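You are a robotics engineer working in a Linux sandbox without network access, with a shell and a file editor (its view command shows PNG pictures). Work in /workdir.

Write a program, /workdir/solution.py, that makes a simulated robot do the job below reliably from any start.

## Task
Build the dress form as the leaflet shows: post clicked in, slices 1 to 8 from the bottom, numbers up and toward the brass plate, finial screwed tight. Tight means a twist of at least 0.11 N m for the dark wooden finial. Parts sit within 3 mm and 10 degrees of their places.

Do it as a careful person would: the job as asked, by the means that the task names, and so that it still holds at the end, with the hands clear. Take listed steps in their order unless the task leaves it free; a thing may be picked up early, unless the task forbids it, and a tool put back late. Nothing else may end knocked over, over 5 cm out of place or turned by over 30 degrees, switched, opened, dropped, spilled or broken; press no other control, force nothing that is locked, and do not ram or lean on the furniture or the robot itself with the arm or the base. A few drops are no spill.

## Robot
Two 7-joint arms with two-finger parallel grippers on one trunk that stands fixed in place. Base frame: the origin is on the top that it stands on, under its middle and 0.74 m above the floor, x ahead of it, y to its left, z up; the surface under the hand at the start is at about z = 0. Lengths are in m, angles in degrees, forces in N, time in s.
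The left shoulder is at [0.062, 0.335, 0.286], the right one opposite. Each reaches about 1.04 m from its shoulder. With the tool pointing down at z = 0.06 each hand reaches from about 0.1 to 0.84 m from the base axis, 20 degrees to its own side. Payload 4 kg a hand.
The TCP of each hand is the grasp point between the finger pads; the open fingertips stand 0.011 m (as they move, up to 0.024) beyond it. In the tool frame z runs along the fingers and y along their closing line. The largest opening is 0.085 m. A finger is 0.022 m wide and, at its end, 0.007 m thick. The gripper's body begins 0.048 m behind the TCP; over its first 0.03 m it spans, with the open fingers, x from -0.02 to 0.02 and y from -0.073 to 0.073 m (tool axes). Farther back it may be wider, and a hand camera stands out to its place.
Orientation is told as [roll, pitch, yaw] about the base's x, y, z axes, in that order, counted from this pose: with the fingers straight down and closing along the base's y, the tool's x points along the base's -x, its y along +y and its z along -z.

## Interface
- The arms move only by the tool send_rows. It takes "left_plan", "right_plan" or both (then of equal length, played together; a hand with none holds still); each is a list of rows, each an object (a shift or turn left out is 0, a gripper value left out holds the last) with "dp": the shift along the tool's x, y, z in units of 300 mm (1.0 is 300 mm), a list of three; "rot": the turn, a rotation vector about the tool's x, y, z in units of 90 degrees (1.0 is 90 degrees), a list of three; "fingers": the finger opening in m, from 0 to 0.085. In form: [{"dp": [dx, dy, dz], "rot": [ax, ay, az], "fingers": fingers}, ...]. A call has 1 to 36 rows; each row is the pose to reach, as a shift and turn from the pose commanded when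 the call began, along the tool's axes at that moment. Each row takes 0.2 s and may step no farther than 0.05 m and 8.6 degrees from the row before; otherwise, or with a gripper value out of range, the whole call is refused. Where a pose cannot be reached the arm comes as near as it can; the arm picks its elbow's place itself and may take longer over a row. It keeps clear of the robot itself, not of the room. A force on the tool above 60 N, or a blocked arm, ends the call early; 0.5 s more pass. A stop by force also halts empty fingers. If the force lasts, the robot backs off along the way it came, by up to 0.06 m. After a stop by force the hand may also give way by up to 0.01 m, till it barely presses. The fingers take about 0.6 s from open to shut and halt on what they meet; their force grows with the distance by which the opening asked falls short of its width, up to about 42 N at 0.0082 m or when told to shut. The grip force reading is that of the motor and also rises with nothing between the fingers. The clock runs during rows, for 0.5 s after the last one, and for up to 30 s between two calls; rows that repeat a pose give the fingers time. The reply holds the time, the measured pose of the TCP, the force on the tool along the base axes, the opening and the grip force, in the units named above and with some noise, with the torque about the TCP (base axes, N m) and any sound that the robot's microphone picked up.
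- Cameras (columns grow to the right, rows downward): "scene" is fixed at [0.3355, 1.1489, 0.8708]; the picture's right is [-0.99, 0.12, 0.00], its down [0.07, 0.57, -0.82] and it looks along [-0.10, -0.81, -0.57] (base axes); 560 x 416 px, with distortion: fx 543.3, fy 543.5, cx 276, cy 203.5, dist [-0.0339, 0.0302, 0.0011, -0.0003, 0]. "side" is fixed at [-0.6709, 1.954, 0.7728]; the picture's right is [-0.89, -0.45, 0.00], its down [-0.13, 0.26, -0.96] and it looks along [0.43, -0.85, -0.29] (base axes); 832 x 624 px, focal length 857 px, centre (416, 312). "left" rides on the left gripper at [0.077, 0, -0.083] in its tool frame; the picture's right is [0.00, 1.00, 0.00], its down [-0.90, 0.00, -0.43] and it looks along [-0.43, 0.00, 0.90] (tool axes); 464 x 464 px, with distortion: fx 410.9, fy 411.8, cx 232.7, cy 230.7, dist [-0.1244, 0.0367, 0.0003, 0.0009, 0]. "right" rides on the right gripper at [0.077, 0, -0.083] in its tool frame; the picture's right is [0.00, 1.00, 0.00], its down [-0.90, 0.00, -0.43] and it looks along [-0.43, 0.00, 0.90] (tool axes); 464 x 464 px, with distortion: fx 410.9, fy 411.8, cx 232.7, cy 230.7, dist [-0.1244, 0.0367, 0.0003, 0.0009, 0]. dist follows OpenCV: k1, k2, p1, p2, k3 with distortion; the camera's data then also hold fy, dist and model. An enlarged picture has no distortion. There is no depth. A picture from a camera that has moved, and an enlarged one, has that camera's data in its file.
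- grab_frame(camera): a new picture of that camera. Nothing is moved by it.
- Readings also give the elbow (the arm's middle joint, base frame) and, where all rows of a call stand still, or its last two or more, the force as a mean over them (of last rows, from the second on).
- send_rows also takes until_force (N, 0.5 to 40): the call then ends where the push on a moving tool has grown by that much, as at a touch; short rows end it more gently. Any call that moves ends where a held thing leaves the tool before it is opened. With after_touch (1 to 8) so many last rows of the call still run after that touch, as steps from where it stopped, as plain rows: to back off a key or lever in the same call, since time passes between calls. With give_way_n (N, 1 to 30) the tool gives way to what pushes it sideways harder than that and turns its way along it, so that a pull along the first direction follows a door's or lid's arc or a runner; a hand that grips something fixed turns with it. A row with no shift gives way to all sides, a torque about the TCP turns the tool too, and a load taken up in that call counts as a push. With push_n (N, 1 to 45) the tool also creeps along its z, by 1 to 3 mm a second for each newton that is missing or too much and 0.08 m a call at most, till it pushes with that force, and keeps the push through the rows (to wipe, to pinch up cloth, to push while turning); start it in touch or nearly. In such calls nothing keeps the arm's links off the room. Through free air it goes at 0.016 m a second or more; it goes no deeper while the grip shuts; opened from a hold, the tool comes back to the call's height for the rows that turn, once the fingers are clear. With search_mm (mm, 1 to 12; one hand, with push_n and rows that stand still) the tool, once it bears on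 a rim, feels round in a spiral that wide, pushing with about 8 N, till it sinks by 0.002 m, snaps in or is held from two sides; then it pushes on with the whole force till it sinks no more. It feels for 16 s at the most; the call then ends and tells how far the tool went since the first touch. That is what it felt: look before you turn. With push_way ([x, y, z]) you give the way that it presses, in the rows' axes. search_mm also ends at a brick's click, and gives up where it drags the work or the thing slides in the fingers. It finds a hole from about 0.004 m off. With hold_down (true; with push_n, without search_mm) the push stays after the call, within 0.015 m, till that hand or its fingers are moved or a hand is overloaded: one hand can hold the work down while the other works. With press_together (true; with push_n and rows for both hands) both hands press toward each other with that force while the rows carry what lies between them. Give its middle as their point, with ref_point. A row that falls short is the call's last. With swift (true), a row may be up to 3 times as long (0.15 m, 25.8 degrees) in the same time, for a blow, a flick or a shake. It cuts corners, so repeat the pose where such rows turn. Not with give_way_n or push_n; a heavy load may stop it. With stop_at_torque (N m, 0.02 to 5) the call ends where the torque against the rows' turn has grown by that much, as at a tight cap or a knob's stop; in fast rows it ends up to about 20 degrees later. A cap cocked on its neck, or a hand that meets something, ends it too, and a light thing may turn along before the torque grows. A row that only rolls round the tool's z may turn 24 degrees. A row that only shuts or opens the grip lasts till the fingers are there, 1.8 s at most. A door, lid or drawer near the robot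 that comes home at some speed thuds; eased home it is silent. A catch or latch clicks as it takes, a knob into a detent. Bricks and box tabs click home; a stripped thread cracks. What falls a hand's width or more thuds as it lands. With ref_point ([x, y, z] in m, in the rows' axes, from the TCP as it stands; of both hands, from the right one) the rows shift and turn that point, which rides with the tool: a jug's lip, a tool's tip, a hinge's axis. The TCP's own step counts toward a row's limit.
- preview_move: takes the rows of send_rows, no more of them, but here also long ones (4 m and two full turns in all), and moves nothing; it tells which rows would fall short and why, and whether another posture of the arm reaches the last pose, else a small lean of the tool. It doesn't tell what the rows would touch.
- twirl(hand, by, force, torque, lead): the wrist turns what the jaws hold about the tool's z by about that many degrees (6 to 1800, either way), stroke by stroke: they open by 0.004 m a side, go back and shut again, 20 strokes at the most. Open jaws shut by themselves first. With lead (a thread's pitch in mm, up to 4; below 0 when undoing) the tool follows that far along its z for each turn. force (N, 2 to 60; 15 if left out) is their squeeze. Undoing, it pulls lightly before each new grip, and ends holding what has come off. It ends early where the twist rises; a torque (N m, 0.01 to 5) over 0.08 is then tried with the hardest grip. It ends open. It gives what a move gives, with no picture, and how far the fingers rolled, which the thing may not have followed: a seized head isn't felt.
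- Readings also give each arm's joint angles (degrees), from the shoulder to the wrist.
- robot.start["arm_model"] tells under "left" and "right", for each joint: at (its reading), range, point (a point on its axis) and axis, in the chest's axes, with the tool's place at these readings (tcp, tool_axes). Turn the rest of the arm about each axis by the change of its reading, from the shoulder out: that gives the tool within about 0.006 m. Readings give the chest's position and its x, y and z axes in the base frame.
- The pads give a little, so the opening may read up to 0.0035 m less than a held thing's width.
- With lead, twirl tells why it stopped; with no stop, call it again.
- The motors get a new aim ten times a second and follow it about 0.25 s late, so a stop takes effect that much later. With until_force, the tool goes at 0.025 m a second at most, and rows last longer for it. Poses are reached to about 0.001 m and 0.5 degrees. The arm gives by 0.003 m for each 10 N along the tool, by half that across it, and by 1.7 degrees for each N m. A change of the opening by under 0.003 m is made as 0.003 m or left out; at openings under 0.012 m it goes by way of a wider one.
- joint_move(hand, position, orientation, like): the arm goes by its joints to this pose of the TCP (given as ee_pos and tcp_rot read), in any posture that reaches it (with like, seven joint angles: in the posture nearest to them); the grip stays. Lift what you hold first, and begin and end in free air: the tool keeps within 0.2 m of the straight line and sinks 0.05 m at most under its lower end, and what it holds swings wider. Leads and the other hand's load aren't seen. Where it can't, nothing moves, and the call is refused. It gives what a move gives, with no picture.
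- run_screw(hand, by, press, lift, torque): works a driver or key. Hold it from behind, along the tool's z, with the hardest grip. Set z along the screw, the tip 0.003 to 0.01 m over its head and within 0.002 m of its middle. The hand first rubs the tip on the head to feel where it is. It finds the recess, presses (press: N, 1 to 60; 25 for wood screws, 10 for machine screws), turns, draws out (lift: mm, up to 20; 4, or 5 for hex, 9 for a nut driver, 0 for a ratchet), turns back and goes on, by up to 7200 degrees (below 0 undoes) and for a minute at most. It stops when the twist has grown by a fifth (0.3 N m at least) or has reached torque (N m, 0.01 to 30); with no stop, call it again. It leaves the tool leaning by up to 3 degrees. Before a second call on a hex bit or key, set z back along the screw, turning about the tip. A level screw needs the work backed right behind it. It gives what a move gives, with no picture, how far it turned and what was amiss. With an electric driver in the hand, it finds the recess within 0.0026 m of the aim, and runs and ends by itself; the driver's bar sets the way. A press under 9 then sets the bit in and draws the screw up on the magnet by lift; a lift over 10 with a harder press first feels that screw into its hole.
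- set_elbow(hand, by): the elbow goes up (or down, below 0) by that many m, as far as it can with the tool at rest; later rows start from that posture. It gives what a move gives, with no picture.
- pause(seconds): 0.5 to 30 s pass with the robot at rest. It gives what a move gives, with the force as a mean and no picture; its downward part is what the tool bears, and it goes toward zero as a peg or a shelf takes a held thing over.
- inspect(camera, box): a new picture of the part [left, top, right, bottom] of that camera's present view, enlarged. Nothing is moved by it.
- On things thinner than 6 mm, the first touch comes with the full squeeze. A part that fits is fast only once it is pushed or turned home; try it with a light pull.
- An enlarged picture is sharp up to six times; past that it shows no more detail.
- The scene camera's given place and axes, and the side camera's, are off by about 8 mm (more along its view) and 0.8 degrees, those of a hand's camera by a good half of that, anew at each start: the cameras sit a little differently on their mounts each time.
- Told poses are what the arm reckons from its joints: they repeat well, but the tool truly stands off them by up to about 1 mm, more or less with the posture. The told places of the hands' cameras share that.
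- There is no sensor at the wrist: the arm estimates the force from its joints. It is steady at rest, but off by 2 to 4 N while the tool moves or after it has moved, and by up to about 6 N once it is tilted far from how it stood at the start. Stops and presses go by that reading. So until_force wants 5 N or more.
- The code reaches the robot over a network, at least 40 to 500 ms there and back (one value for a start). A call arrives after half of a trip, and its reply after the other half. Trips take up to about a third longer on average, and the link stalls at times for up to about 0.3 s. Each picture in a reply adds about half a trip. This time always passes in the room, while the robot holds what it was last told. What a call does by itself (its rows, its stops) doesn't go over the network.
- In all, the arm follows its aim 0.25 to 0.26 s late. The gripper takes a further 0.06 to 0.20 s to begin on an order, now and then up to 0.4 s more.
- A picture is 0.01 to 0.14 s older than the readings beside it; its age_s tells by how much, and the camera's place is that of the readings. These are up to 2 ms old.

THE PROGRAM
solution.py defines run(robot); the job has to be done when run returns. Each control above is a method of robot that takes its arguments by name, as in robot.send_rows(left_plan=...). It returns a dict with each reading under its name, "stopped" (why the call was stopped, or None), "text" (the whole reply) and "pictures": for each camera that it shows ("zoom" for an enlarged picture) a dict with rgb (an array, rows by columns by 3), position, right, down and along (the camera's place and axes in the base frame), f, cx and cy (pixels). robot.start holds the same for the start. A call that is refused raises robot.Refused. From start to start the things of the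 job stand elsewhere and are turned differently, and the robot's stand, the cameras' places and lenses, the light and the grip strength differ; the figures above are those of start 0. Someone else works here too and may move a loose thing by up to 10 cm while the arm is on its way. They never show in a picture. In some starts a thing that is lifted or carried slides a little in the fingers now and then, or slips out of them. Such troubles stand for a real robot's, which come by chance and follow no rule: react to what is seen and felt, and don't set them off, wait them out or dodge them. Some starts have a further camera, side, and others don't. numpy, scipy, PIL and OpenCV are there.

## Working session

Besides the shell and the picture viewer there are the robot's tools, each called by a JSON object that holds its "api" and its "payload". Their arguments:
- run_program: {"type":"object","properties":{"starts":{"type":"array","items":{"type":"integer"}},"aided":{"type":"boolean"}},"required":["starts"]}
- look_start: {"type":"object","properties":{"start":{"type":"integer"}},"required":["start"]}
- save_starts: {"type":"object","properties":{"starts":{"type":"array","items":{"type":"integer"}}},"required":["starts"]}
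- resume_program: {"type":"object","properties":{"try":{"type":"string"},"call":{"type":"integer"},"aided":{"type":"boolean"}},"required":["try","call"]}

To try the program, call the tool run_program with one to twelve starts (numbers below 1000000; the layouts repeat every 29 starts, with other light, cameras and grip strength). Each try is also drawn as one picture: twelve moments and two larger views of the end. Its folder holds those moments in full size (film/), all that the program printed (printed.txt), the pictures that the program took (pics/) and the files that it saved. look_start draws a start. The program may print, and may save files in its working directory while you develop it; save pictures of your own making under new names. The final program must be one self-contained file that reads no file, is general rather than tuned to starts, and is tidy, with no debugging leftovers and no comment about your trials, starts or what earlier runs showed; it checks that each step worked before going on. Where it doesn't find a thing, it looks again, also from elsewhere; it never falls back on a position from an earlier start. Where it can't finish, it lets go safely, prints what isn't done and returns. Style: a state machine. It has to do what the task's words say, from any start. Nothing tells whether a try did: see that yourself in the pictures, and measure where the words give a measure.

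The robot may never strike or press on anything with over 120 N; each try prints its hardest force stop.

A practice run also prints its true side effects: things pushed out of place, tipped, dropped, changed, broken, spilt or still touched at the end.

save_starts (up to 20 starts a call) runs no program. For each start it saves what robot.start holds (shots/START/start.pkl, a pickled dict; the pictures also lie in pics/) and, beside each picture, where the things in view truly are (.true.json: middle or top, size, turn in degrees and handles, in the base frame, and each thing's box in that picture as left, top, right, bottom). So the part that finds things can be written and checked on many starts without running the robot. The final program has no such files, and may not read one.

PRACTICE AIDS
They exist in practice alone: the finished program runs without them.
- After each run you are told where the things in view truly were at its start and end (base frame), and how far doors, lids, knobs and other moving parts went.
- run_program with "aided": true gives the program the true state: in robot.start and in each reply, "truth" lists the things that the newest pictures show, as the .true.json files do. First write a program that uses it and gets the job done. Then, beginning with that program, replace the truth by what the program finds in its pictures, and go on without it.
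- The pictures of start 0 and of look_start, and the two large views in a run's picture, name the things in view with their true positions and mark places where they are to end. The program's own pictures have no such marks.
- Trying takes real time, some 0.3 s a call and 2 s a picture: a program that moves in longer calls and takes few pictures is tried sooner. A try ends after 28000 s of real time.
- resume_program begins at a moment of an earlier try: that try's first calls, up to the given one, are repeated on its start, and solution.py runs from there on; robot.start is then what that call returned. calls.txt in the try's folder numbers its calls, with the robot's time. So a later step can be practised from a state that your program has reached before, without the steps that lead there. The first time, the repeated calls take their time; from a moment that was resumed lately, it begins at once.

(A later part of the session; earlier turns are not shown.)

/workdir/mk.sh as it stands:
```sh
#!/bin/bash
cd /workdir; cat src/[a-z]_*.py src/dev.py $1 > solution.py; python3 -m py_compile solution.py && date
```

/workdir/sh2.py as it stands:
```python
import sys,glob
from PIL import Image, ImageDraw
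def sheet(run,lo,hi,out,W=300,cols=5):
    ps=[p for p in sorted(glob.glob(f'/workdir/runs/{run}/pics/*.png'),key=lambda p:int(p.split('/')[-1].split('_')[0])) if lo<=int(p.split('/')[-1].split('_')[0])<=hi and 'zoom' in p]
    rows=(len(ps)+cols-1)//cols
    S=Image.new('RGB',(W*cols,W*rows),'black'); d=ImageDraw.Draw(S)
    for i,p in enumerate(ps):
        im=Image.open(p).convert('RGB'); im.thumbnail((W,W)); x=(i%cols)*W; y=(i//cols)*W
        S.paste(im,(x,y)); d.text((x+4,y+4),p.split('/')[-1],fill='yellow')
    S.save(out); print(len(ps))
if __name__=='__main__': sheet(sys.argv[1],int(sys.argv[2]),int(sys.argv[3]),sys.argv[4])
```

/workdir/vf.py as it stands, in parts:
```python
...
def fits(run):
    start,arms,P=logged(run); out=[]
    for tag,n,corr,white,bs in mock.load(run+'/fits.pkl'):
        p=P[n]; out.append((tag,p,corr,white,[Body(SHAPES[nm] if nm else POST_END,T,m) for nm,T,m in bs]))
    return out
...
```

```bash
cd /workdir && cat src/c_arm.py; sed -n 1,140p src/j_planning.py
```

```text
# --------------------------------------------------------------------------------------------------------------
# Moving an arm and taking its pictures
# --------------------------------------------------------------------------------------------------------------

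ROADMAPS = ((0.03, 120), (0.016, 120), (0.014, 10))  # The room to keep, and how many random postures to draw.
PRESSING_LEAD = 4  # Millimetres a turn; more than the thread's pitch, so that the hand bears down on the form.
GIVE = (1, 1, 2)  # How the arm yields along the tool's axes; a push aimed that much aside comes out straight.


class Link:
    """The robot's controls, the newest readings, and the sounds heard so far."""

    def __init__(self, robot):
        self.robot, self.readings, self.sounds = robot, robot.start, []

    def call(self, control, **arguments):
        try:
            reply = getattr(self.robot, control)(**arguments)
        except self.robot.Refused as refusal:
            raise Refusal(f'{control} was refused: {refusal}') from None
        if 'left_ee_pos' in reply:
            self.readings = reply
        self.sounds += re.findall('heard: (.*)', reply.get('text', ''))
        return reply


class Arm:
    def __init__(self, link, name):
        start = link.readings
        self.link, self.name, self.side = link, name, 1 if name == 'left' else -1
        self.kinematics = Kinematics(start['arm_model'][name],
                                     pose(np.array(start['chest axes']).T, start['chest position']))
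        self.camera = Camera(self)
        self.aim = self.tool
        self.load, self.random = np.zeros((0, 4)), np.random.default_rng(0)
        self.parked, self.parked_solids, self.calibrated, self.trail = False, [], False, []

    def reading(self, what):
        return np.array(self.link.readings[f'{self.name}_{what}'])

    @property
    def tool(self):
        swing = Rotation.from_euler('xyz', self.reading('tcp_rot'), degrees=True).as_matrix()
        return pose(swing @ TOOL_DOWN, self.reading('ee_pos'))

    @property
    def joints(self):
        return self.reading('joint angles')

    @property
    def opening(self):
        return float(self.reading('width'))

    @property
    def balls(self):
        return np.vstack([hand_balls(self.opening), self.load])

    def glide(self, *goals, step=0.03, opening=None, rest=0, **options):
        """Go through the poses along straight lines. Returns the reply."""
        frames, last = [], self.aim
        for goal in goals:
            swing = np.linalg.norm(rotation_vector(last[:3, :3].T @ goal[:3, :3]))
            count = int(np.ceil(max(np.linalg.norm(goal[:3, 3] - last[:3, 3]) / step, swing / 8, 1)))
            frames += [between(last, goal, (i + 1) / count) for i in range(count)]
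            last = goal
        frames += [last] * rest
        self.parked = False
        for first in range(0, len(frames), 36):
            chunk, rows = frames[first:first + 36], []
            for frame in chunk:
                change = inverse(self.aim) @ frame
                shift, swing = change[:3, 3] / 0.3, rotation_vector(change[:3, :3]) / 90
                rows.append({'dp': shift.tolist(), 'rot': swing.tolist()})
                if opening is not None:
                    rows[-1]['fingers'] = float(np.clip(opening, 0, WIDEST))
            reply = self.link.call('send_rows', **{f'{self.name}_plan': rows}, **options)
            fell_short = 'out of reach' in reply['text']
            self.aim = self.tool if reply['stopped'] or fell_short or 'push_n' in options else chunk[-1]
            if fell_short:
                raise Trouble(f'the {self.name} hand fell short of its goal')
            if reply['stopped']:
                break
        return reply

    def press(self, goal, force, **options):
        """Go to the goal, or stay there, while pushing straight down with that force."""
        return self.glide(goal, push_n=force, push_way=unit(-self.aim[2, :3] * GIVE).tolist(), **options)

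    def grip(self, opening):
        return self.glide(self.aim, opening=opening)

    def twirl(self, by, twist):
        """Screw on what is between the fingers, by so many degrees at the most. Tells whether it took the twist."""
        while by >= 30:
            reply = self.link.call('twirl', hand=self.name, by=min(by, 540), force=20, torque=twist, lead=PRESSING_LEAD)
            start, self.aim, rolled = self.aim, self.tool, reply['fingers rolled']
            if reply['stopped'] and 'twist' not in reply['stopped']:
                break
            wound = self.joints[6] * (self.kinematics.axes[6] @ self.kinematics.tool[:3, 2])
            upright = swing_onto(self.aim[:3, 2], start[:3, 2]) @ self.aim[:3, :3] @ turn(Z, -wound)
            self.glide(pose(upright, start[:3, 3] - THREAD_PITCH * rolled / 360 * Z))
            if reply['stopped']:
                return True
            by -= max(rolled, 90)
        return False

    def gaps(self, joints, solids, balls):
        tool, links = self.kinematics.gaps(joints, solids)
        return np.minimum(links, ball_gaps(tool, balls, solids + MAST + [self.kinematics.column]))

    def rate_postures(self, paths, solids):
        """For each straight-line path [path, frame]: the cost of each posture that can follow it, and its joints."""
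        joints = self.kinematics.postures(paths.reshape(-1, 4, 4)).reshape(*paths.shape[:2], -1, 7)
        jumps = np.abs(np.diff(joints, axis=1)).max(axis=(1, 3), initial=0)
        usable = np.isfinite(joints).all(axis=(1, 3)) & (jumps < 70)
        cost = np.full(usable.shape, np.inf)
        chosen = joints.transpose(0, 2, 1, 3)[usable]
        if len(chosen):
            gap = self.kinematics.gaps(chosen.reshape(-1, 7), solids)[1].reshape(chosen.shape[:2]).min(axis=1)
            slack = self.kinematics.slack(chosen).min(axis=1)
            straight = np.abs(chosen[..., [3, 5]]).min(axis=(1, 2))
            swivel = np.repeat(SWIVELS, 4)[np.nonzero(usable)[1]]
            twisted = np.maximum(np.abs(chosen[:, 0, [0, 2, 4]]) - 90, 0).sum(axis=1)
            rating = (0.5 * np.abs(swivel) + 4 * np.maximum(22 - slack, 0) + 1500 * np.maximum(0.06 - gap, 0)
                      + 3 * np.maximum(30 - straight, 0) + twisted)
            cost[usable] = np.where(gap > LINK_MARGIN, rating, np.inf)
        return cost, joints[:, 0]

    def travel(self, paths, solids, like=None):
        """Go round the solids to the beginning of whichever of the paths suits the arm best. Returns its index."""
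        paths = np.array(paths)
        cost, joints = self.rate_postures(paths, solids)
        change = np.abs(np.nan_to_num(joints) - (self.joints if like is None else like))
        cost += 0.35 * change.max(axis=-1) + 0.05 * change.sum(axis=-1)
        cost[ball_gaps(paths[:, 0], self.balls, solids) < 0.004] = np.inf
        for roadmap, flat in itertools.product(ROADMAPS, np.argsort(cost, axis=None)[:5]):
            index, way = np.unravel_index(flat, cost.shape)
            route = self.route(joints[index, way], solids, *roadmap) if np.isfinite(cost[index, way]) else None
            if route is not None:
                self.trail = (self.trail + route[:-1])[-10:]
                self.follow(route, paths[index, 0])
                return int(index)
        raise NoWay(f'no clear way for the {self.name} arm')

    def route(self, goal, solids, margin, count):
        """The shortest chain of postures to the goal whose legs are clear, from the arm's trail and random ones."""
        start, balls, limits = self.joints, self.balls, self.kinematics.limits
        ends = np.array([start, goal])
        end_gaps = self.gaps(ends, solids, balls)

        def roomy(steps):
            needed = end_gaps - 0.004 + 0.001 * np.abs(steps[:, None] - ends).max(axis=2)
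            return (self.gaps(steps, solids, balls) >= np.minimum(needed.min(axis=1), margin)).all()

        def clear(a, b):
            steps = np.linspace(a, b, int(np.abs(b - a).max() / 2) + 2)
            return roomy(steps[::6]) and roomy(steps)

        def scattered(about, spread):
            postures = about + spread * self.random.normal(size=(len(spread), 7))
            return np.clip(postures, limits[:, 0] + JOINT_MARGIN, limits[:, 1] - JOINT_MARGIN)

        def way_out(posture):
            for _ in range(7):
                steps = scattered(posture, np.full((60, 1), 2.5))
                posture = steps[self.gaps(steps, solids, balls).argmax()]
                yield posture

        if clear(start, goal):
            return [start, goal]
        shares, spread = self.random.uniform(-0.1, 1.1, (500, 1)), self.random.uniform(6, 35, (500, 1))
        nodes = scattered(start + shares * (goal - start), spread)
        nodes = nodes[self.gaps(nodes, solids, balls) > margin + 0.02][:count]
        nodes = np.vstack([start, goal, *way_out(start), *way_out(goal), *self.trail, nodes])
        length = 8 + np.linalg.norm(nodes[:, None] - nodes, axis=2) ** 1.15
        known = set()
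        for _ in range(400):
            cost, before = dijkstra(length, indices=0, return_predecessors=True)
            if not np.isfinite(cost[1]):
                break
            chain = [1]
            while chain[0] != 0:
                chain.insert(0, before[chain[0]])
            for leg in zip(chain, chain[1:]):
                if leg not in known and not clear(*nodes[list(leg)]):
                    length[leg] = length[leg[::-1]] = np.inf
                    break
                known.add(leg)
            else:
                return list(nodes[chain])
        return None

    def follow(self, route, goal):
        """Go along the route in hops that stay close to straight lines; a short one that is refused goes by rows."""
        legs = list(zip(route, route[1:]))
        while legs:
            a, b = legs.pop(0)
            frames = self.kinematics.forward(np.linspace(a, b, 9))[0]
            track, end = frames[:, :3, 3], frames[-1] if legs else goal
            bulge = np.linalg.norm(track - np.linspace(track[0], track[-1], 9), axis=1).max()
            straight = bulge < 0.1 and track[:, 2].min() > track[[0, -1], 2].min() - 0.025
            if straight and self.hop(end, b):
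                continue
            if np.abs(b - a).max() > 16:
                legs[:0] = [(a, (a + b) / 2), ((a + b) / 2, b)]
            else:
                self.check_stop(self.glide(frames[4], end))

    def check_stop(self, reply):
        if reply['stopped']:
            raise Trouble(f'the {self.name} arm was stopped on its way: {reply["stopped"]}')

    def hop(self, goal, joints):
        """Go to the pose by the joints. Tells whether the robot took the move."""
        angles = Rotation.from_matrix(goal[:3, :3] @ TOOL_DOWN).as_euler('xyz', degrees=True)
        try:
            reply = self.link.call('joint_move', hand=self.name, position=goal[:3, 3].tolist(),
                                   orientation=angles.tolist(), like=joints.tolist())
        except Refusal:
            return False
        self.aim, self.parked = self.tool if reply['stopped'] else goal, False
        self.check_stop(reply)
        return True


# --------------------------------------------------------------------------------------------------------------
# Planning: how to take a part, and where to bring it
# --------------------------------------------------------------------------------------------------------------

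PAD_WIDTH, PAD_LENGTH, PAD_THICKNESS = 0.022, 0.0375, 0.0075
TIP_ROOM = 1.5 * MM
HOVER, RELEASE, SLIDE = 0.07, 0.009, 0.05
OVER_TIP = 0.02
GOOD_ENOUGH, DETOUR = 200, 120

# The stretches of each part's axis (mm) that the pads may bear on, each with what it costs to choose it.
HOLDS = {name: [(0, SHAPES[name].height / MM, 0)] for name in SEATS}
HOLDS.update(post=[(62, 78, 0), (87, 103, 5), (112, 128, 25), (137, 153, 60)], sleeve=[(8, 28, 0)],
             finial=[(16.4, 28.4, 0), (0, 12, 80)])

# What each degree of lean costs on the slices that taper so much that a pad's corner may squeeze them out.
SLIPPERY = {'slice 7': 3, 'slice 8': 6}


@dataclass(eq=False)
class Grasp:
    """A tool pose on a part: where the part lies, and in the part's own frame."""
    tool: np.ndarray
    on_part: np.ndarray
    width: float
    opening: float
    cost: float


@dataclass
class Plan:
    """One carry of a part, to its seat or to a rest on the table from which it can be taken better."""
    arm: Arm
    grasp: Grasp
    rest: np.ndarray | None
    cost: float


def about_middle(shape, axes):
    return pose(axes, shape.middle - axes @ shape.middle)


def slanting_axis(shape):
    """A frame for gripping a tapering slice, rolled so that the slopes which the two pads meet are more alike."""
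    below, above = shape.rings[1:3].mean(axis=1)
    return pose(swing_onto(Z, Z + unit(above - below)), below)


def handy_pose(name, body):
    """The pose to plan with: a round part has its y level, and a lying post is rolled as the jaws will roll it."""
    frame, level = body.pose.copy(), axes_along(body.pose[:3, 2], Z)
    if name in ROUND:
        frame[:3, :3] = level
    elif name == 'post' and body.tilt > 45:
        frame[:3, :3] = level @ turn(Z, 90 * round(heading(level.T @ frame[:3, 0]) / 90))
    return frame


def upward(tools):
    """The way up that lies in the plane of the pads."""
    closing = tools[..., :3, 1]
    return unit(Z - closing * closing[..., 2:])


def backed(tools, distance):
    """The tool poses that far back on the way in, which comes half from above and half along the fingers."""
    moved = tools.copy()
    moved[..., :3, 3] += distance * unit(upward(tools) - tools[..., :3, 2])
    return moved


def withdrawn(tools):
    return tools @ pose(place=(0, 0, -HOVER))


def pad_cover(tools, line, tip):
    """How much of the line of points the pads cover, for each tool pose."""
    local = np.einsum('nji,nkj->nki', tools[:, :3, :3], line - tools[:, None, :3, 3])
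    inside = np.minimum(PAD_WIDTH / 2 - np.abs(local[..., 0]),
                        PAD_LENGTH / 2 - np.abs(local[..., 2] - tip + PAD_LENGTH / 2))
    return np.clip(0.4 + inside / (6 * MM), 0, 1).mean(axis=1)


def sameness(tool, other):
    """From 1 for two tool poses that put the fingers in the same places, to 0 for unlike ones."""
    if np.linalg.norm((tool - other)[:3, 3]) > 0.025:
        return 0.0
    closing = angle_between(tool[:3, 1], other[:3, 1])
    return max(1 - max(min(closing, 180 - closing), angle_between(tool[:3, 2], other[:3, 2])) / 45, 0.0)


def seat_poses(name, seat):
    """All poses in which the part sits rightly on its seat."""
    yaws = np.arange(0, 360, 20) if name in ROUND else (0, 180) if name == 'post' else (0,)
    flips = (0, 180) if name in REVERSIBLE else (0,)
    return np.array([seat @ about_middle(SHAPES[name], turn(Z, yaw) @ turn(Y, flip)) for yaw in yaws for flip in flips])


def suits_seat(name, on_part):
    """The camera has to see the post's tenon, the finial's stem, and down on the disc."""
    lean = np.degrees(np.arctan2(on_part[2, 0], -on_part[2, 2]))
    low, high = {'finial': (-52, 8), 'post': (-53, -20), 'disc': (-12, 48)}.get(name, (-52, 72))
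    return low < lean < high or (name in REVERSIBLE and low < (lean % 360) - 180 < high)


def rest_tilts(name):
    """The tilts at which a part may be put down, the most useful first; a slanting slice settles flat."""
    if name.startswith('slice'):
        return (0,), (40, -40, 60, -60), (180,)
    return ((93, -93),) if name == 'post' else ((0, 180) if name in REVERSIBLE else (0,), (92, -92))


def lookout(name, seated, on_part, top):
    """The tool pose, over the form and turned as for the seat, from which the camera sees past the part to the top."""
    tool = seated @ on_part
    tool = shifted(tool, (top[2] + OVER_TIP - apply(seated, SHAPES[name].rings)[..., 2].min()) * Z)
    if name == 'post':
        return shifted(tool, 0.015 * Z - 0.07 * unit(tool[:3, 2] * (1, 1, 0)) + 0.035 * tool[:3, 1])
    sights = apply(inverse(on_part), SHAPES[name].rings) - CAMERA_PLACE
    ray = tool[:3, :3] @ turn(Y, np.degrees(np.arctan2(sights[..., 0], sights[..., 2])).max() + 11) @ Z
    eye = apply(tool, CAMERA_PLACE)
    return shifted(tool, top - eye + ray * (eye[2] - top[2]) / ray[2] if ray[2] < -0.5 else 0.03 * Z)


class Planner:
    def __init__(self, crew):
        self.crew, self.table = crew, crew.table
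        self.tried = []

    def crowding(self, name, tools, opening, slack=0.0):
        """What each tool pose costs for coming close to things; it is infinite where the hand would touch."""
        if not len(tools):
            return np.zeros(0)
        balls = hand_balls(opening)
        balls[:, 3] += 0.5 * MM + 0.04 * (tip_reach(opening) - balls[:, 2])
        beside = ball_gaps(tools, balls, self.table.hindrances(name) + MAST)
        below = ball_gaps(tools, balls, self.table.supports())
        return np.where(np.minimum(beside, below) > -slack, 8000 * np.maximum(0.005 - beside, 0), np.inf)
```

```bash
cd /workdir && python3 sh2.py 035_start188 360 405 /tmp/s188.png; awk '{printf "%s:%s ", $1,substr($4,1,4)}' runs/035_start190/calls.txt | cut -c2400-4400; echo; ls runs/035_start190/pics | grep zoom.png | sort -n | tr '\n' ' ' | sed 's/_zoom.png//g'
```

```text
12
end 280:send 281:send 282:send 283:send 284:insp 285:send 286:join 287:join 288:join 289:insp 290:send 291:send 292:send 293:send 294:insp 295:join 296:join 297:join 298:join 299:insp 300:insp 301:send 302:insp 303:send 304:send 305:send 306:send 307:send 308:insp 309:send 310:join 311:join 312:join 313:insp 314:send 315:send 316:send 317:send 318:insp 319:join 320:join 321:join 322:insp 323:insp 324:send 325:insp 326:send 327:send 328:send 329:send 330:send 331:insp 332:send 333:join 334:join 335:insp 336:send 337:send 338:send 339:send 340:insp 341:join 342:join 343:insp 344:insp 345:send 346:insp 347:send 348:send 349:send 350:send 351:send 352:insp 353:send 354:join 355:join 356:join 357:join 358:join 359:join 360:join 361:insp 362:send 363:send 364:send 365:send 366:insp 367:join 368:send 369:join 370:join 371:join 372:join 373:insp 374:insp 375:join 376:insp 377:insp 378:send 379:join 380:join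 381:insp 382:send 383:send 384:send 385:send 386:insp 387:join 388:join 389:join 390:insp 391:insp 392:send 393:send 394:join 395:insp 396:insp 397:insp 398:join 399:insp 400:insp 401:join 402:insp 403:insp 404:join 405:insp 406:insp 407:join 408:insp 409:send 410:join 411:join 412:insp 413:send 414:send 415:send 416:send 417:insp 418:join 419:insp 420:insp 421:send 422:insp 423:send 424:send 425:send 426:send 427:join 428:join 429:insp 430:insp 431:insp 432:join 433:insp 434:join 435:insp 436:join 437:insp 438:join 439:join 440:join 441:insp 442:join 443:join 444:insp 445:join 446:join 447:insp 448:join 449:join 450:insp 451:join 452:join 453:insp 454:join 455:join 456:insp 457:insp 458:insp 459:insp 460:insp 461:join 462:insp 463:insp 464:join 465:insp 466:join 467:insp 468:join 469:join 470:join 471:insp 472:join 473:join 474:insp 475:join 476:join 477:insp 478:join 479:join 480:insp 481:join 482:join 483:insp 484:join 485:join 486:insp 487:insp 488:insp 489:insp 490:insp 491:join 492:insp 493:insp 494:join 495:insp 496:join 497:insp 498:join 499:join 500:join 501:insp

005 006 008 011 015 022 024 027 028 029 030 031 032 033 034 037 038 039 040 041 042 043 044 045 047 048 049 054 056 058 061 064 072 076 077 078 079 080 081 082 084 085 086 087 088 089 090 092 094 101 107 113 114 117 129 140 146 149 150 152 157 160 163 169 174 176 177 184 189 193 194 196 204 210 216 219 220 222 229 235 241 244 245 247 254 264 274 279 282 287 291 292 295 301 305 311 314 315 317 323 329 334 339 340 342 349 354 359 363 364 366 373 377 382 385 386 388 395 404 409 417 418 420 421 425 430 434 435 440 441 442 444 445 447 448 450 451 453 457 462 464 465 468 475 476 477 479 481 483 487 491 494 497 500 503 504 505 506 507 510 511 513 515 519 522 525 528 532 535 536 537 538 539 541 542 544 546 550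 553 557 560 563 566 567 568 569 570 572 573 575 577 581 585 588 591 594 597 598 599 600 601 603 604 606 608 612 616 619 622 625 628 629 630 631 632 634 635 637 639 644 647 650 653 656 
```

View /tmp/s188.png

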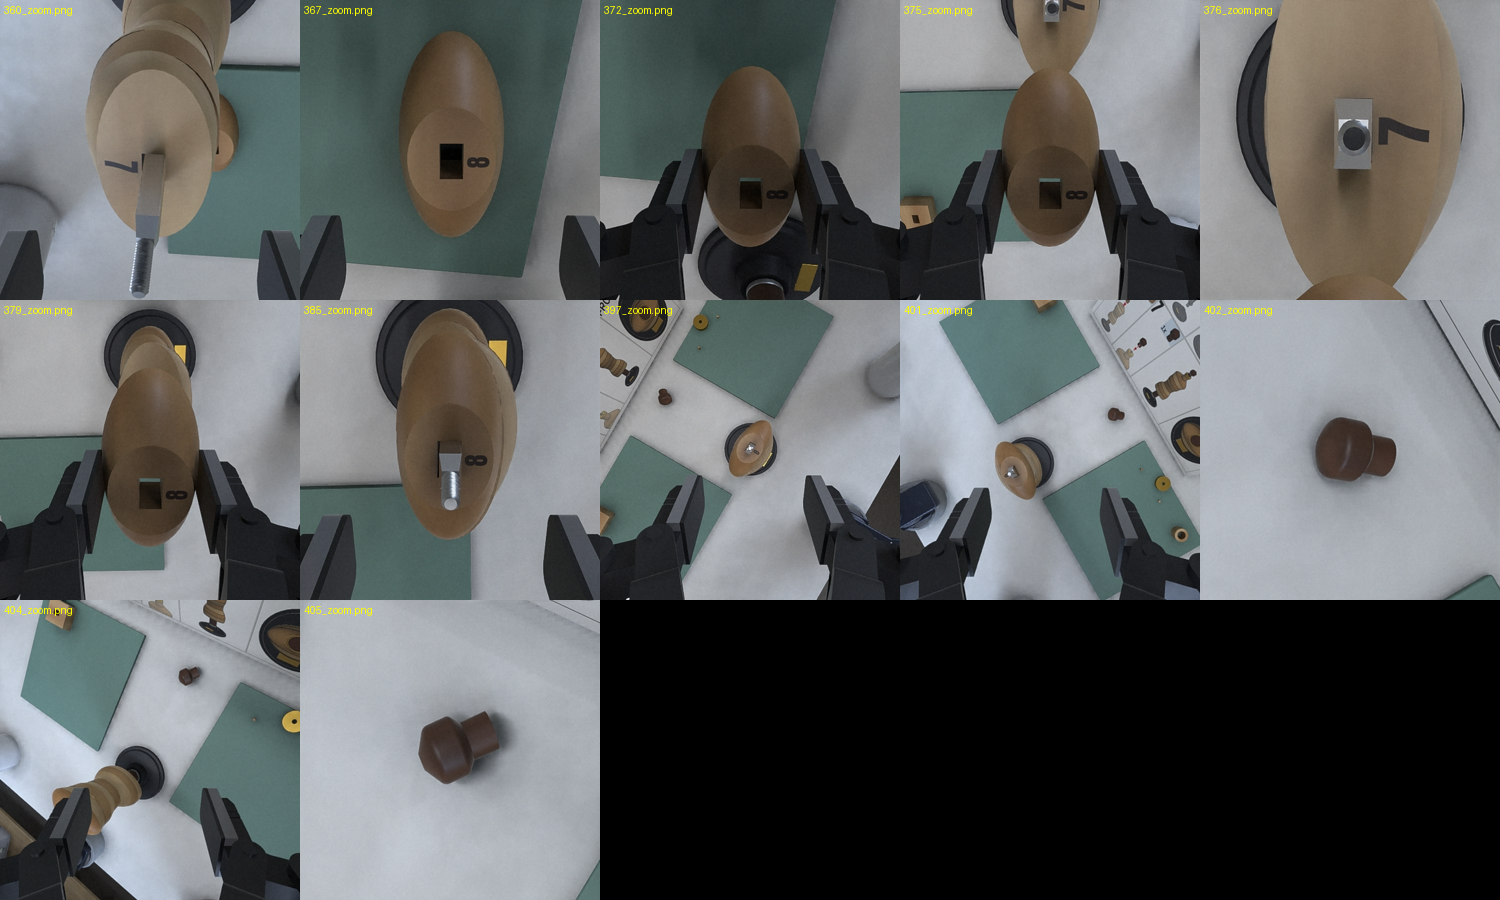

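```bash
cd /workdir && python3 sh2.py 035_start190 425 487 /tmp/s190.png
```

```text
26
```

View /tmp/s190.png

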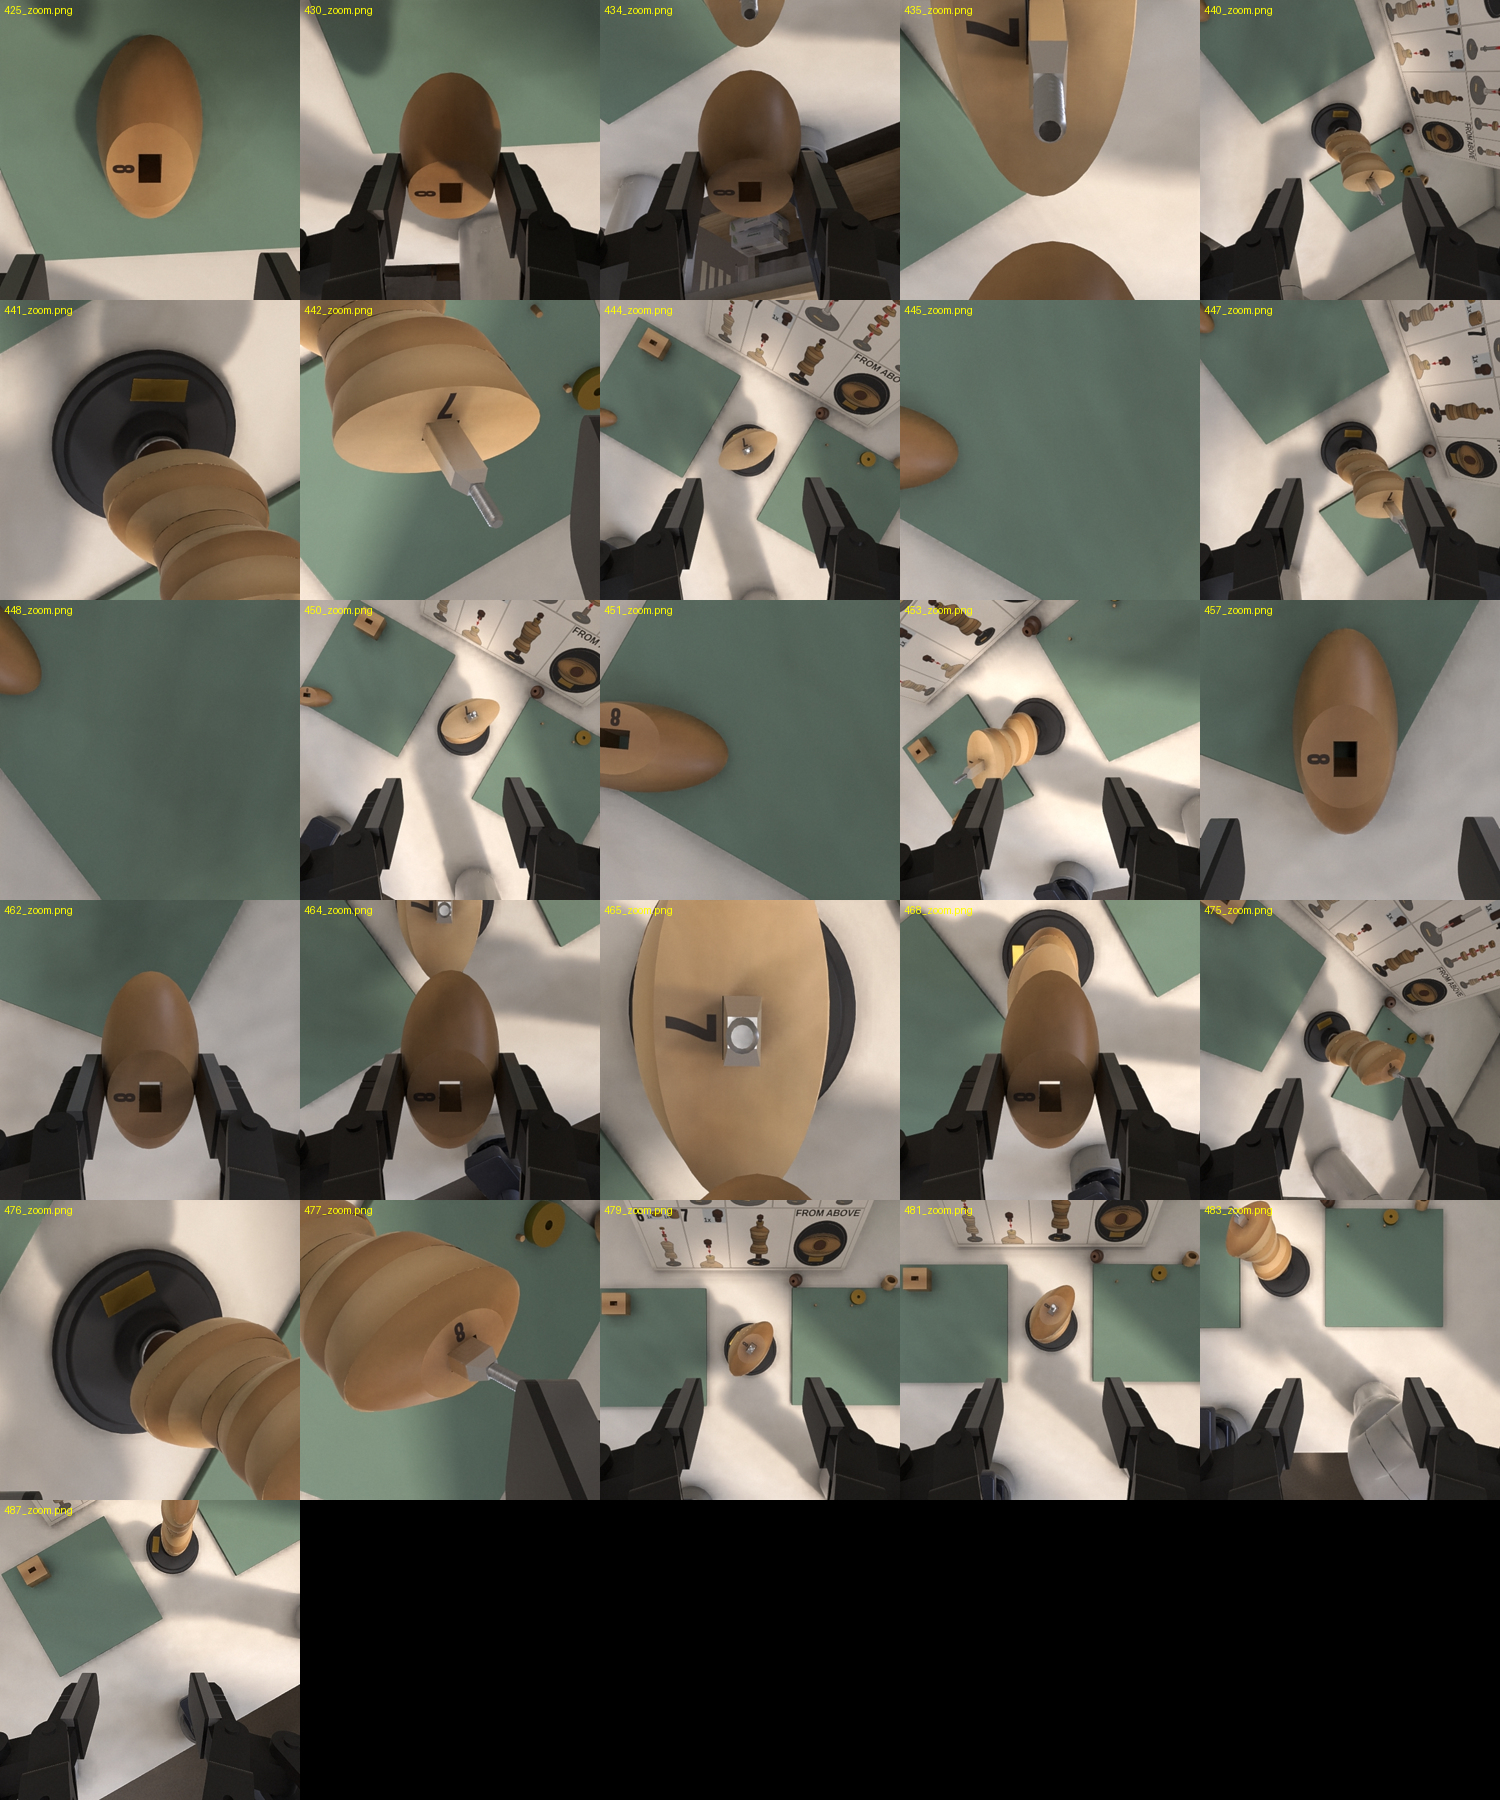

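```bash
cd /workdir && cp -r src src_v1 && ./mk.sh && ls -d runs/*/fits.pkl | sed 's/runs\///; s/\/fits.pkl//' | tr '\n' ' '; echo; grep -h SEATED runs/02[5-9]*/log.txt runs/03*/log.txt 2>/dev/null | sed -E 's/SEATED ([a-z]+( [0-9])?) ([0-9.]+).*/\1|\3/' | python3 -c "
import sys,collections,numpy as np
d=collections.defaultdict(list)
for l in sys.stdin:
    a,b=l.strip().split('|'); d[a].append(float(b))
for k,v in d.items(): print(k,len(v),np.sort(v)[:8],np.median(v))
"; cat vf.py; cat mock.py | head -40
```

```text
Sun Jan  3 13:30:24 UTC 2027
012_start19 012_start9 013_start19 013_start9 014_start19 014_start9 017_start116 017_start121 017_start127 017_start133 017_start142 017_start144 018_start146 018_start147 018_start148 018_start149 018_start150 018_start151 018_start152 018_start153 019_start154 019_start155 019_start156 019_start157 019_start158 019_start159 019_start160 019_start161 019_start162 019_start163 021_start156 023_start163 024_start160 024_start163 025_start164 025_start165 025_start166 025_start167 025_start168 025_start169 025_start170 025_start171 025_start172 025_start173 026_start164 027_start164 028_start164 029_start164 030_start164 031_start171 032_start164 033_start164 
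post 10 [0.7  0.74 0.76 0.8  0.81 0.81 0.81 0.81] 0.81
sleeve 10 [0.87 0.87 0.89 0.89 0.9  0.9  0.91 0.91] 0.9
slice 1 10 [0.77 0.82 0.83 0.84 0.84 0.85 0.85 0.86] 0.845
slice 2 10 [0.74 0.74 0.75 0.78 0.78 0.79 0.79 0.79] 0.785
slice 3 10 [0.69 0.74 0.75 0.75 0.76 0.76 0.77 0.77] 0.76
slice 4 10 [0.73 0.76 0.77 0.77 0.78 0.78 0.81 0.81] 0.78
slice 5 10 [0.77 0.79 0.81 0.81 0.81 0.83 0.84 0.84] 0.8200000000000001
slice 6 10 [0.79 0.81 0.82 0.82 0.82 0.83 0.83 0.83] 0.825
slice 7 10 [0.72 0.72 0.73 0.73 0.73 0.74 0.76 0.77] 0.735
slice 8 10 [0.59 0.64 0.64 0.65 0.69 0.71 0.72 0.72] 0.7
neck 10 [0.76 0.76 0.79 0.79 0.82 0.83 0.83 0.83] 0.825
disc 10 [0.83 0.84 0.84 0.85 0.87 0.88 0.89 0.89] 0.875
finial 45 [0.44 0.74 0.75 0.75 0.75 0.76 0.76 0.76] 0.77
"""vf.py run start first count [tag]: draw logged fits"""
from lab import *
import sys
def fits(run):
    start,arms,P=logged(run); out=[]
    for tag,n,corr,white,bs in mock.load(run+'/fits.pkl'):
        p=P[n]; out.append((tag,p,corr,white,[Body(SHAPES[nm] if nm else POST_END,T,m) for nm,T,m in bs]))
    return out
def use(e): e[1].camera.correction,e[1].camera.white=e[2],e[3]; return e[1]
if __name__=='__main__':
    F=[e for e in fits(f'runs/{sys.argv[1]}_start{sys.argv[2]}') if len(sys.argv)<6 or e[0] in sys.argv[5].split(',')]; a=int(sys.argv[3]); ims=[]
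    for e in F[a:][:int(sys.argv[4])]:
        im=draw(use(e),e[4],gain=1.2); cv2.putText(im,f'{e[0]} {e[1].n} {e[4][0].match:.2f}',(8,36),0,1.2,(0,255,255),2); ims.append(im)
    sheet(ims,'my/sheet.png',cols=min(len(ims),5),size=380 if len(ims)>3 else 500,gain=1); print(len(F))
"""Kinematic stand-in for the robot, for checking plans offline."""
import pickle, numpy as np, copy
def load(f):
    out=[]
    with open(f,'rb') as h:
        while True:
            try: out.append(pickle.load(h))
            except EOFError: return out
def truth(start):
    import glob,json
    th={}
    for f in glob.glob(f'/workdir/shots/{start}/pics/*.true.json'):
        for t in json.load(open(f))['things']: th[(t['name'],tuple(t['centre']))]=t
    return list(th.values())
class Mock:
    class Refused(Exception): pass
    def __init__(s,G,start):
        s.G=G; s.start=pickle.load(open(f'/workdir/shots/{start}/start.pkl','rb'))
        s.start['truth']=truth(start)
        st=s.start; chest=G['pose'](np.array(st['chest axes']).T,st['chest position'])
        s.K={h:G['Kinematics'](st['arm_model'][h],chest) for h in('left','right')}
        s.q={h:np.array(st[h+'_joint angles']) for h in s.K}; s.w={h:0.085 for h in s.K}; s.t=0
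        s.T={h:s.K[h].forward(s.q[h][None])[0][0] for h in s.K}
    def ik(s,h,T,q):
        G=s.G
        for _ in range(12):
            F,P,A=(v[0] for v in s.K[h].forward(q[None]))
            e=np.r_[T[:3,3]-F[:3,3],np.radians(G['rotation_vector'](T[:3,:3]@F[:3,:3].T))]
            J=np.vstack([np.cross(A,F[:3,3]-P).T,A.T])
            q=q+np.degrees(J.T@np.linalg.solve(J@J.T+1e-5*np.eye(6),e))
            q=np.clip(q,*s.K[h].limits.T)
            if np.abs(e).max()<1e-5: break
        return q,np.abs(e).max()<2e-3
    def reply(s,text=''):
        G=s.G; r={'t':round(s.t,1),'stopped':None,'text':text,'pictures':{}}
        for h in s.K:
            T=s.T[h]
            r.update({h+'_ee_pos':T[:3,3].round(4).tolist(),h+'_tcp_rot':G['Rotation'].from_matrix(T[:3,:3]@G['TOOL_DOWN']).as_euler('xyz',degrees=True).round(1).tolist(),
              h+'_joint angles':s.q[h].round(1).tolist(),h+'_width':s.w[h],h+'_grasp_force':0,h+'_force':[0,0,0],h+'_torque':[0,0,0]})
        return r
```

{"api": "run_program", "payload": {"starts": [188,190,175]}}

```text
start 188: the program ran to its end; ended at 1042 s after 425 calls; force stops 0; side effects: none; picture: runs/036_start188/film.png
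truly, at the start (base frame, m): dress form foot middle [0.241, -0.041, 0.014], turned -92.0 degrees; long dark sleeve middle [0.448, 0.213, 0.026], turned -117.0 degrees; dress form slice middle [0.271, -0.317, 0.017], turned -90.0 degrees; dress form slice middle [0.361, 0.258, 0.017], turned 90.0 degrees; dress form slice middle [0.217, 0.132, 0.015], turned -156.0 degrees; dress form slice middle [0.35, -0.165, 0.017], turned 124.0 degrees; dress form slice middle [0.252, 0.244, 0.017], turned -60.0 degrees; dress form slice middle [0.384, -0.294, 0.017], turned 86.0 degrees; dress form slice middle [0.359, 0.132, 0.017], turned -86.0 degrees; dress form slice middle [0.27, -0.192, 0.017], turned -84.0 degrees; short pale neck middle [0.448, -0.335, 0.017], turned 90.0 degrees; brass neck disc middle [0.473, -0.225, 0.012], turned -163.0 degrees; flat metal post middle [0.501, 0.132, 0.013], turned 0.0 degrees; dark wooden finial middle [0.462, -0.042, 0.013], turned -69.0 degrees; dress form leaflet middle [0.623, -0.03, 0.133], turned -90.0 degrees; finial board middle [0.358, -0.255, 0.009], turned -90.0 degrees
truly, at the end (base frame, m): dress form foot middle [0.241, -0.041, 0.014], turned -93.0 degrees; long dark sleeve middle [0.241, -0.041, 0.05], turned -50.0 degrees; dress form slice middle [0.242, -0.042, 0.077], turned -94.0 degrees; dress form slice middle [0.242, -0.042, 0.095], turned -94.0 degrees; dress form slice middle [0.242, -0.042, 0.113], turned -94.0 degrees; dress form slice middle [0.24, -0.041, 0.131], turned -94.0 degrees; dress form slice middle [0.236, -0.041, 0.149], turned -93.0 degrees; dress form slice middle [0.237, -0.041, 0.167], turned -93.0 degrees; dress form slice middle [0.238, -0.041, 0.185], turned -93.0 degrees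; dress form slice middle [0.241, -0.042, 0.203], turned -94.0 degrees; short pale neck middle [0.241, -0.041, 0.221], turned 117.0 degrees; brass neck disc middle [0.241, -0.041, 0.234], turned -177.0 degrees; flat metal post middle [0.241, -0.041, 0.128], turned 87.0 degrees; dark wooden finial middle [0.241, -0.041, 0.255], turned 107.0 degrees
The dress form is built.

start 190: the program ran to its end; ended at 1227 s after 534 calls; force stops 0; side effects: none; picture: runs/036_start190/film.png
truly, at the start (base frame, m): dress form foot middle [0.353, -0.132, 0.014], turned 145.0 degrees; long dark sleeve middle [0.45, 0.03, 0.026], turned 90.0 degrees; dress form slice middle [0.22, -0.429, 0.016], turned -171.0 degrees; dress form slice middle [0.359, 0.207, 0.017], turned -23.0 degrees; dress form slice middle [0.233, 0.066, 0.017], turned -62.0 degrees; dress form slice middle [0.395, -0.266, 0.017], turned 50.0 degrees; dress form slice middle [0.237, 0.171, 0.017], turned -32.0 degrees; dress form slice middle [0.368, -0.382, 0.017], turned 167.0 degrees; dress form slice middle [0.359, 0.032, 0.017], turned -86.0 degrees; dress form slice middle [0.288, -0.302, 0.017], turned 177.0 degrees; short pale neck middle [0.497, -0.435, 0.014], turned 108.0 degrees; brass neck disc middle [0.466, -0.368, 0.012], turned 18.0 degrees; flat metal post middle [0.493, 0.091, 0.015], turned 76.0 degrees; dark wooden finial middle [0.499, -0.231, 0.016], turned -2.0 degrees; dress form leaflet middle [0.623, -0.13, 0.133], turned -90.0 degrees; post board middle [0.358, 0.095, 0.016], turned -90.0 degrees
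truly, at the end (base frame, m): dress form foot middle [0.353, -0.132, 0.014], turned 146.0 degrees; long dark sleeve middle [0.353, -0.132, 0.05], turned 55.0 degrees; dress form slice middle [0.352, -0.132, 0.077], turned 147.0 degrees; dress form slice middle [0.353, -0.133, 0.095], turned 147.0 degrees; dress form slice middle [0.352, -0.133, 0.113], turned 146.0 degrees; dress form slice middle [0.354, -0.131, 0.131], turned 147.0 degrees; dress form slice middle [0.355, -0.129, 0.149], turned 148.0 degrees; dress form slice middle [0.355, -0.128, 0.167], turned 147.0 degrees; dress form slice middle [0.355, -0.129, 0.185], turned 146.0 degrees; dress form slice middle [0.353, -0.132, 0.203], turned 146.0 degrees; short pale neck middle [0.353, -0.132, 0.221], turned 173.0 degrees; brass neck disc middle [0.353, -0.133, 0.234], turned 39.0 degrees; flat metal post middle [0.353, -0.132, 0.128], turned -34.0 degrees; dark wooden finial middle [0.353, -0.132, 0.255], turned -2.0 degrees
post: the left arm was stopped on its way: stopped (left hand): the held thing left the tool; the commanded pose is now the measured one
slice 1: it does not lie where it did
slice 1: no clear way for the left arm
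slice 1: no clear way for the left arm
slice 1: no clear way for the left arm
finial: the fingers did not get hold of it
The dress form is built.

start 175: the program ran to its end; ended at 984 s after 421 calls; force stops 0; side effects: none; picture: runs/036_start175/film.png
truly, at the start (base frame, m): dress form foot middle [0.329, -0.03, 0.014], turned -100.0 degrees; long dark sleeve middle [0.47, 0.041, 0.015], turned -175.0 degrees; dress form slice middle [0.274, -0.372, 0.017], turned -111.0 degrees; dress form slice middle [0.351, 0.296, 0.017], turned 95.0 degrees; dress form slice middle [0.26, 0.102, 0.017], turned -104.0 degrees; dress form slice middle [0.352, -0.215, 0.017], turned -34.0 degrees; dress form slice middle [0.214, 0.297, 0.014], turned -134.0 degrees; dress form slice middle [0.366, -0.318, 0.017], turned 82.0 degrees; dress form slice middle [0.359, 0.132, 0.017], turned -86.0 degrees; dress form slice middle [0.217, -0.214, 0.015], turned 118.0 degrees; short pale neck middle [0.433, -0.215, 0.017], turned -169.0 degrees; brass neck disc middle [0.487, -0.169, 0.012], turned -83.0 degrees; flat metal post middle [0.465, 0.176, 0.018], turned 0.0 degrees; dark wooden finial middle [0.534, -0.284, 0.013], turned 163.0 degrees; dress form leaflet middle [0.623, -0.03, 0.133], turned -90.0 degrees; post board middle [0.358, 0.195, 0.016], turned -90.0 degrees
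truly, at the end (base frame, m): dress form foot middle [0.328, -0.03, 0.014], turned -100.0 degrees; long dark sleeve middle [0.328, -0.03, 0.05], turned -55.0 degrees; dress form slice middle [0.329, -0.031, 0.077], turned -100.0 degrees; dress form slice middle [0.329, -0.031, 0.095], turned -100.0 degrees; dress form slice middle [0.329, -0.03, 0.113], turned -101.0 degrees; dress form slice middle [0.326, -0.03, 0.131], turned -102.0 degrees; dress form slice middle [0.324, -0.03, 0.149], turned -101.0 degrees; dress form slice middle [0.324, -0.029, 0.166], turned -101.0 degrees; dress form slice middle [0.325, -0.03, 0.184], turned -101.0 degrees; dress form slice middle [0.328, -0.03, 0.202], turned -102.0 degrees; short pale neck middle [0.328, -0.03, 0.22], turned -174.0 degrees; brass neck disc middle [0.328, -0.031, 0.233], turned -94.0 degrees; flat metal post middle [0.328, -0.03, 0.128], turned -101.0 degrees; dark wooden finial middle [0.328, -0.03, 0.254], turned -168.0 degrees
The dress form is built.
```

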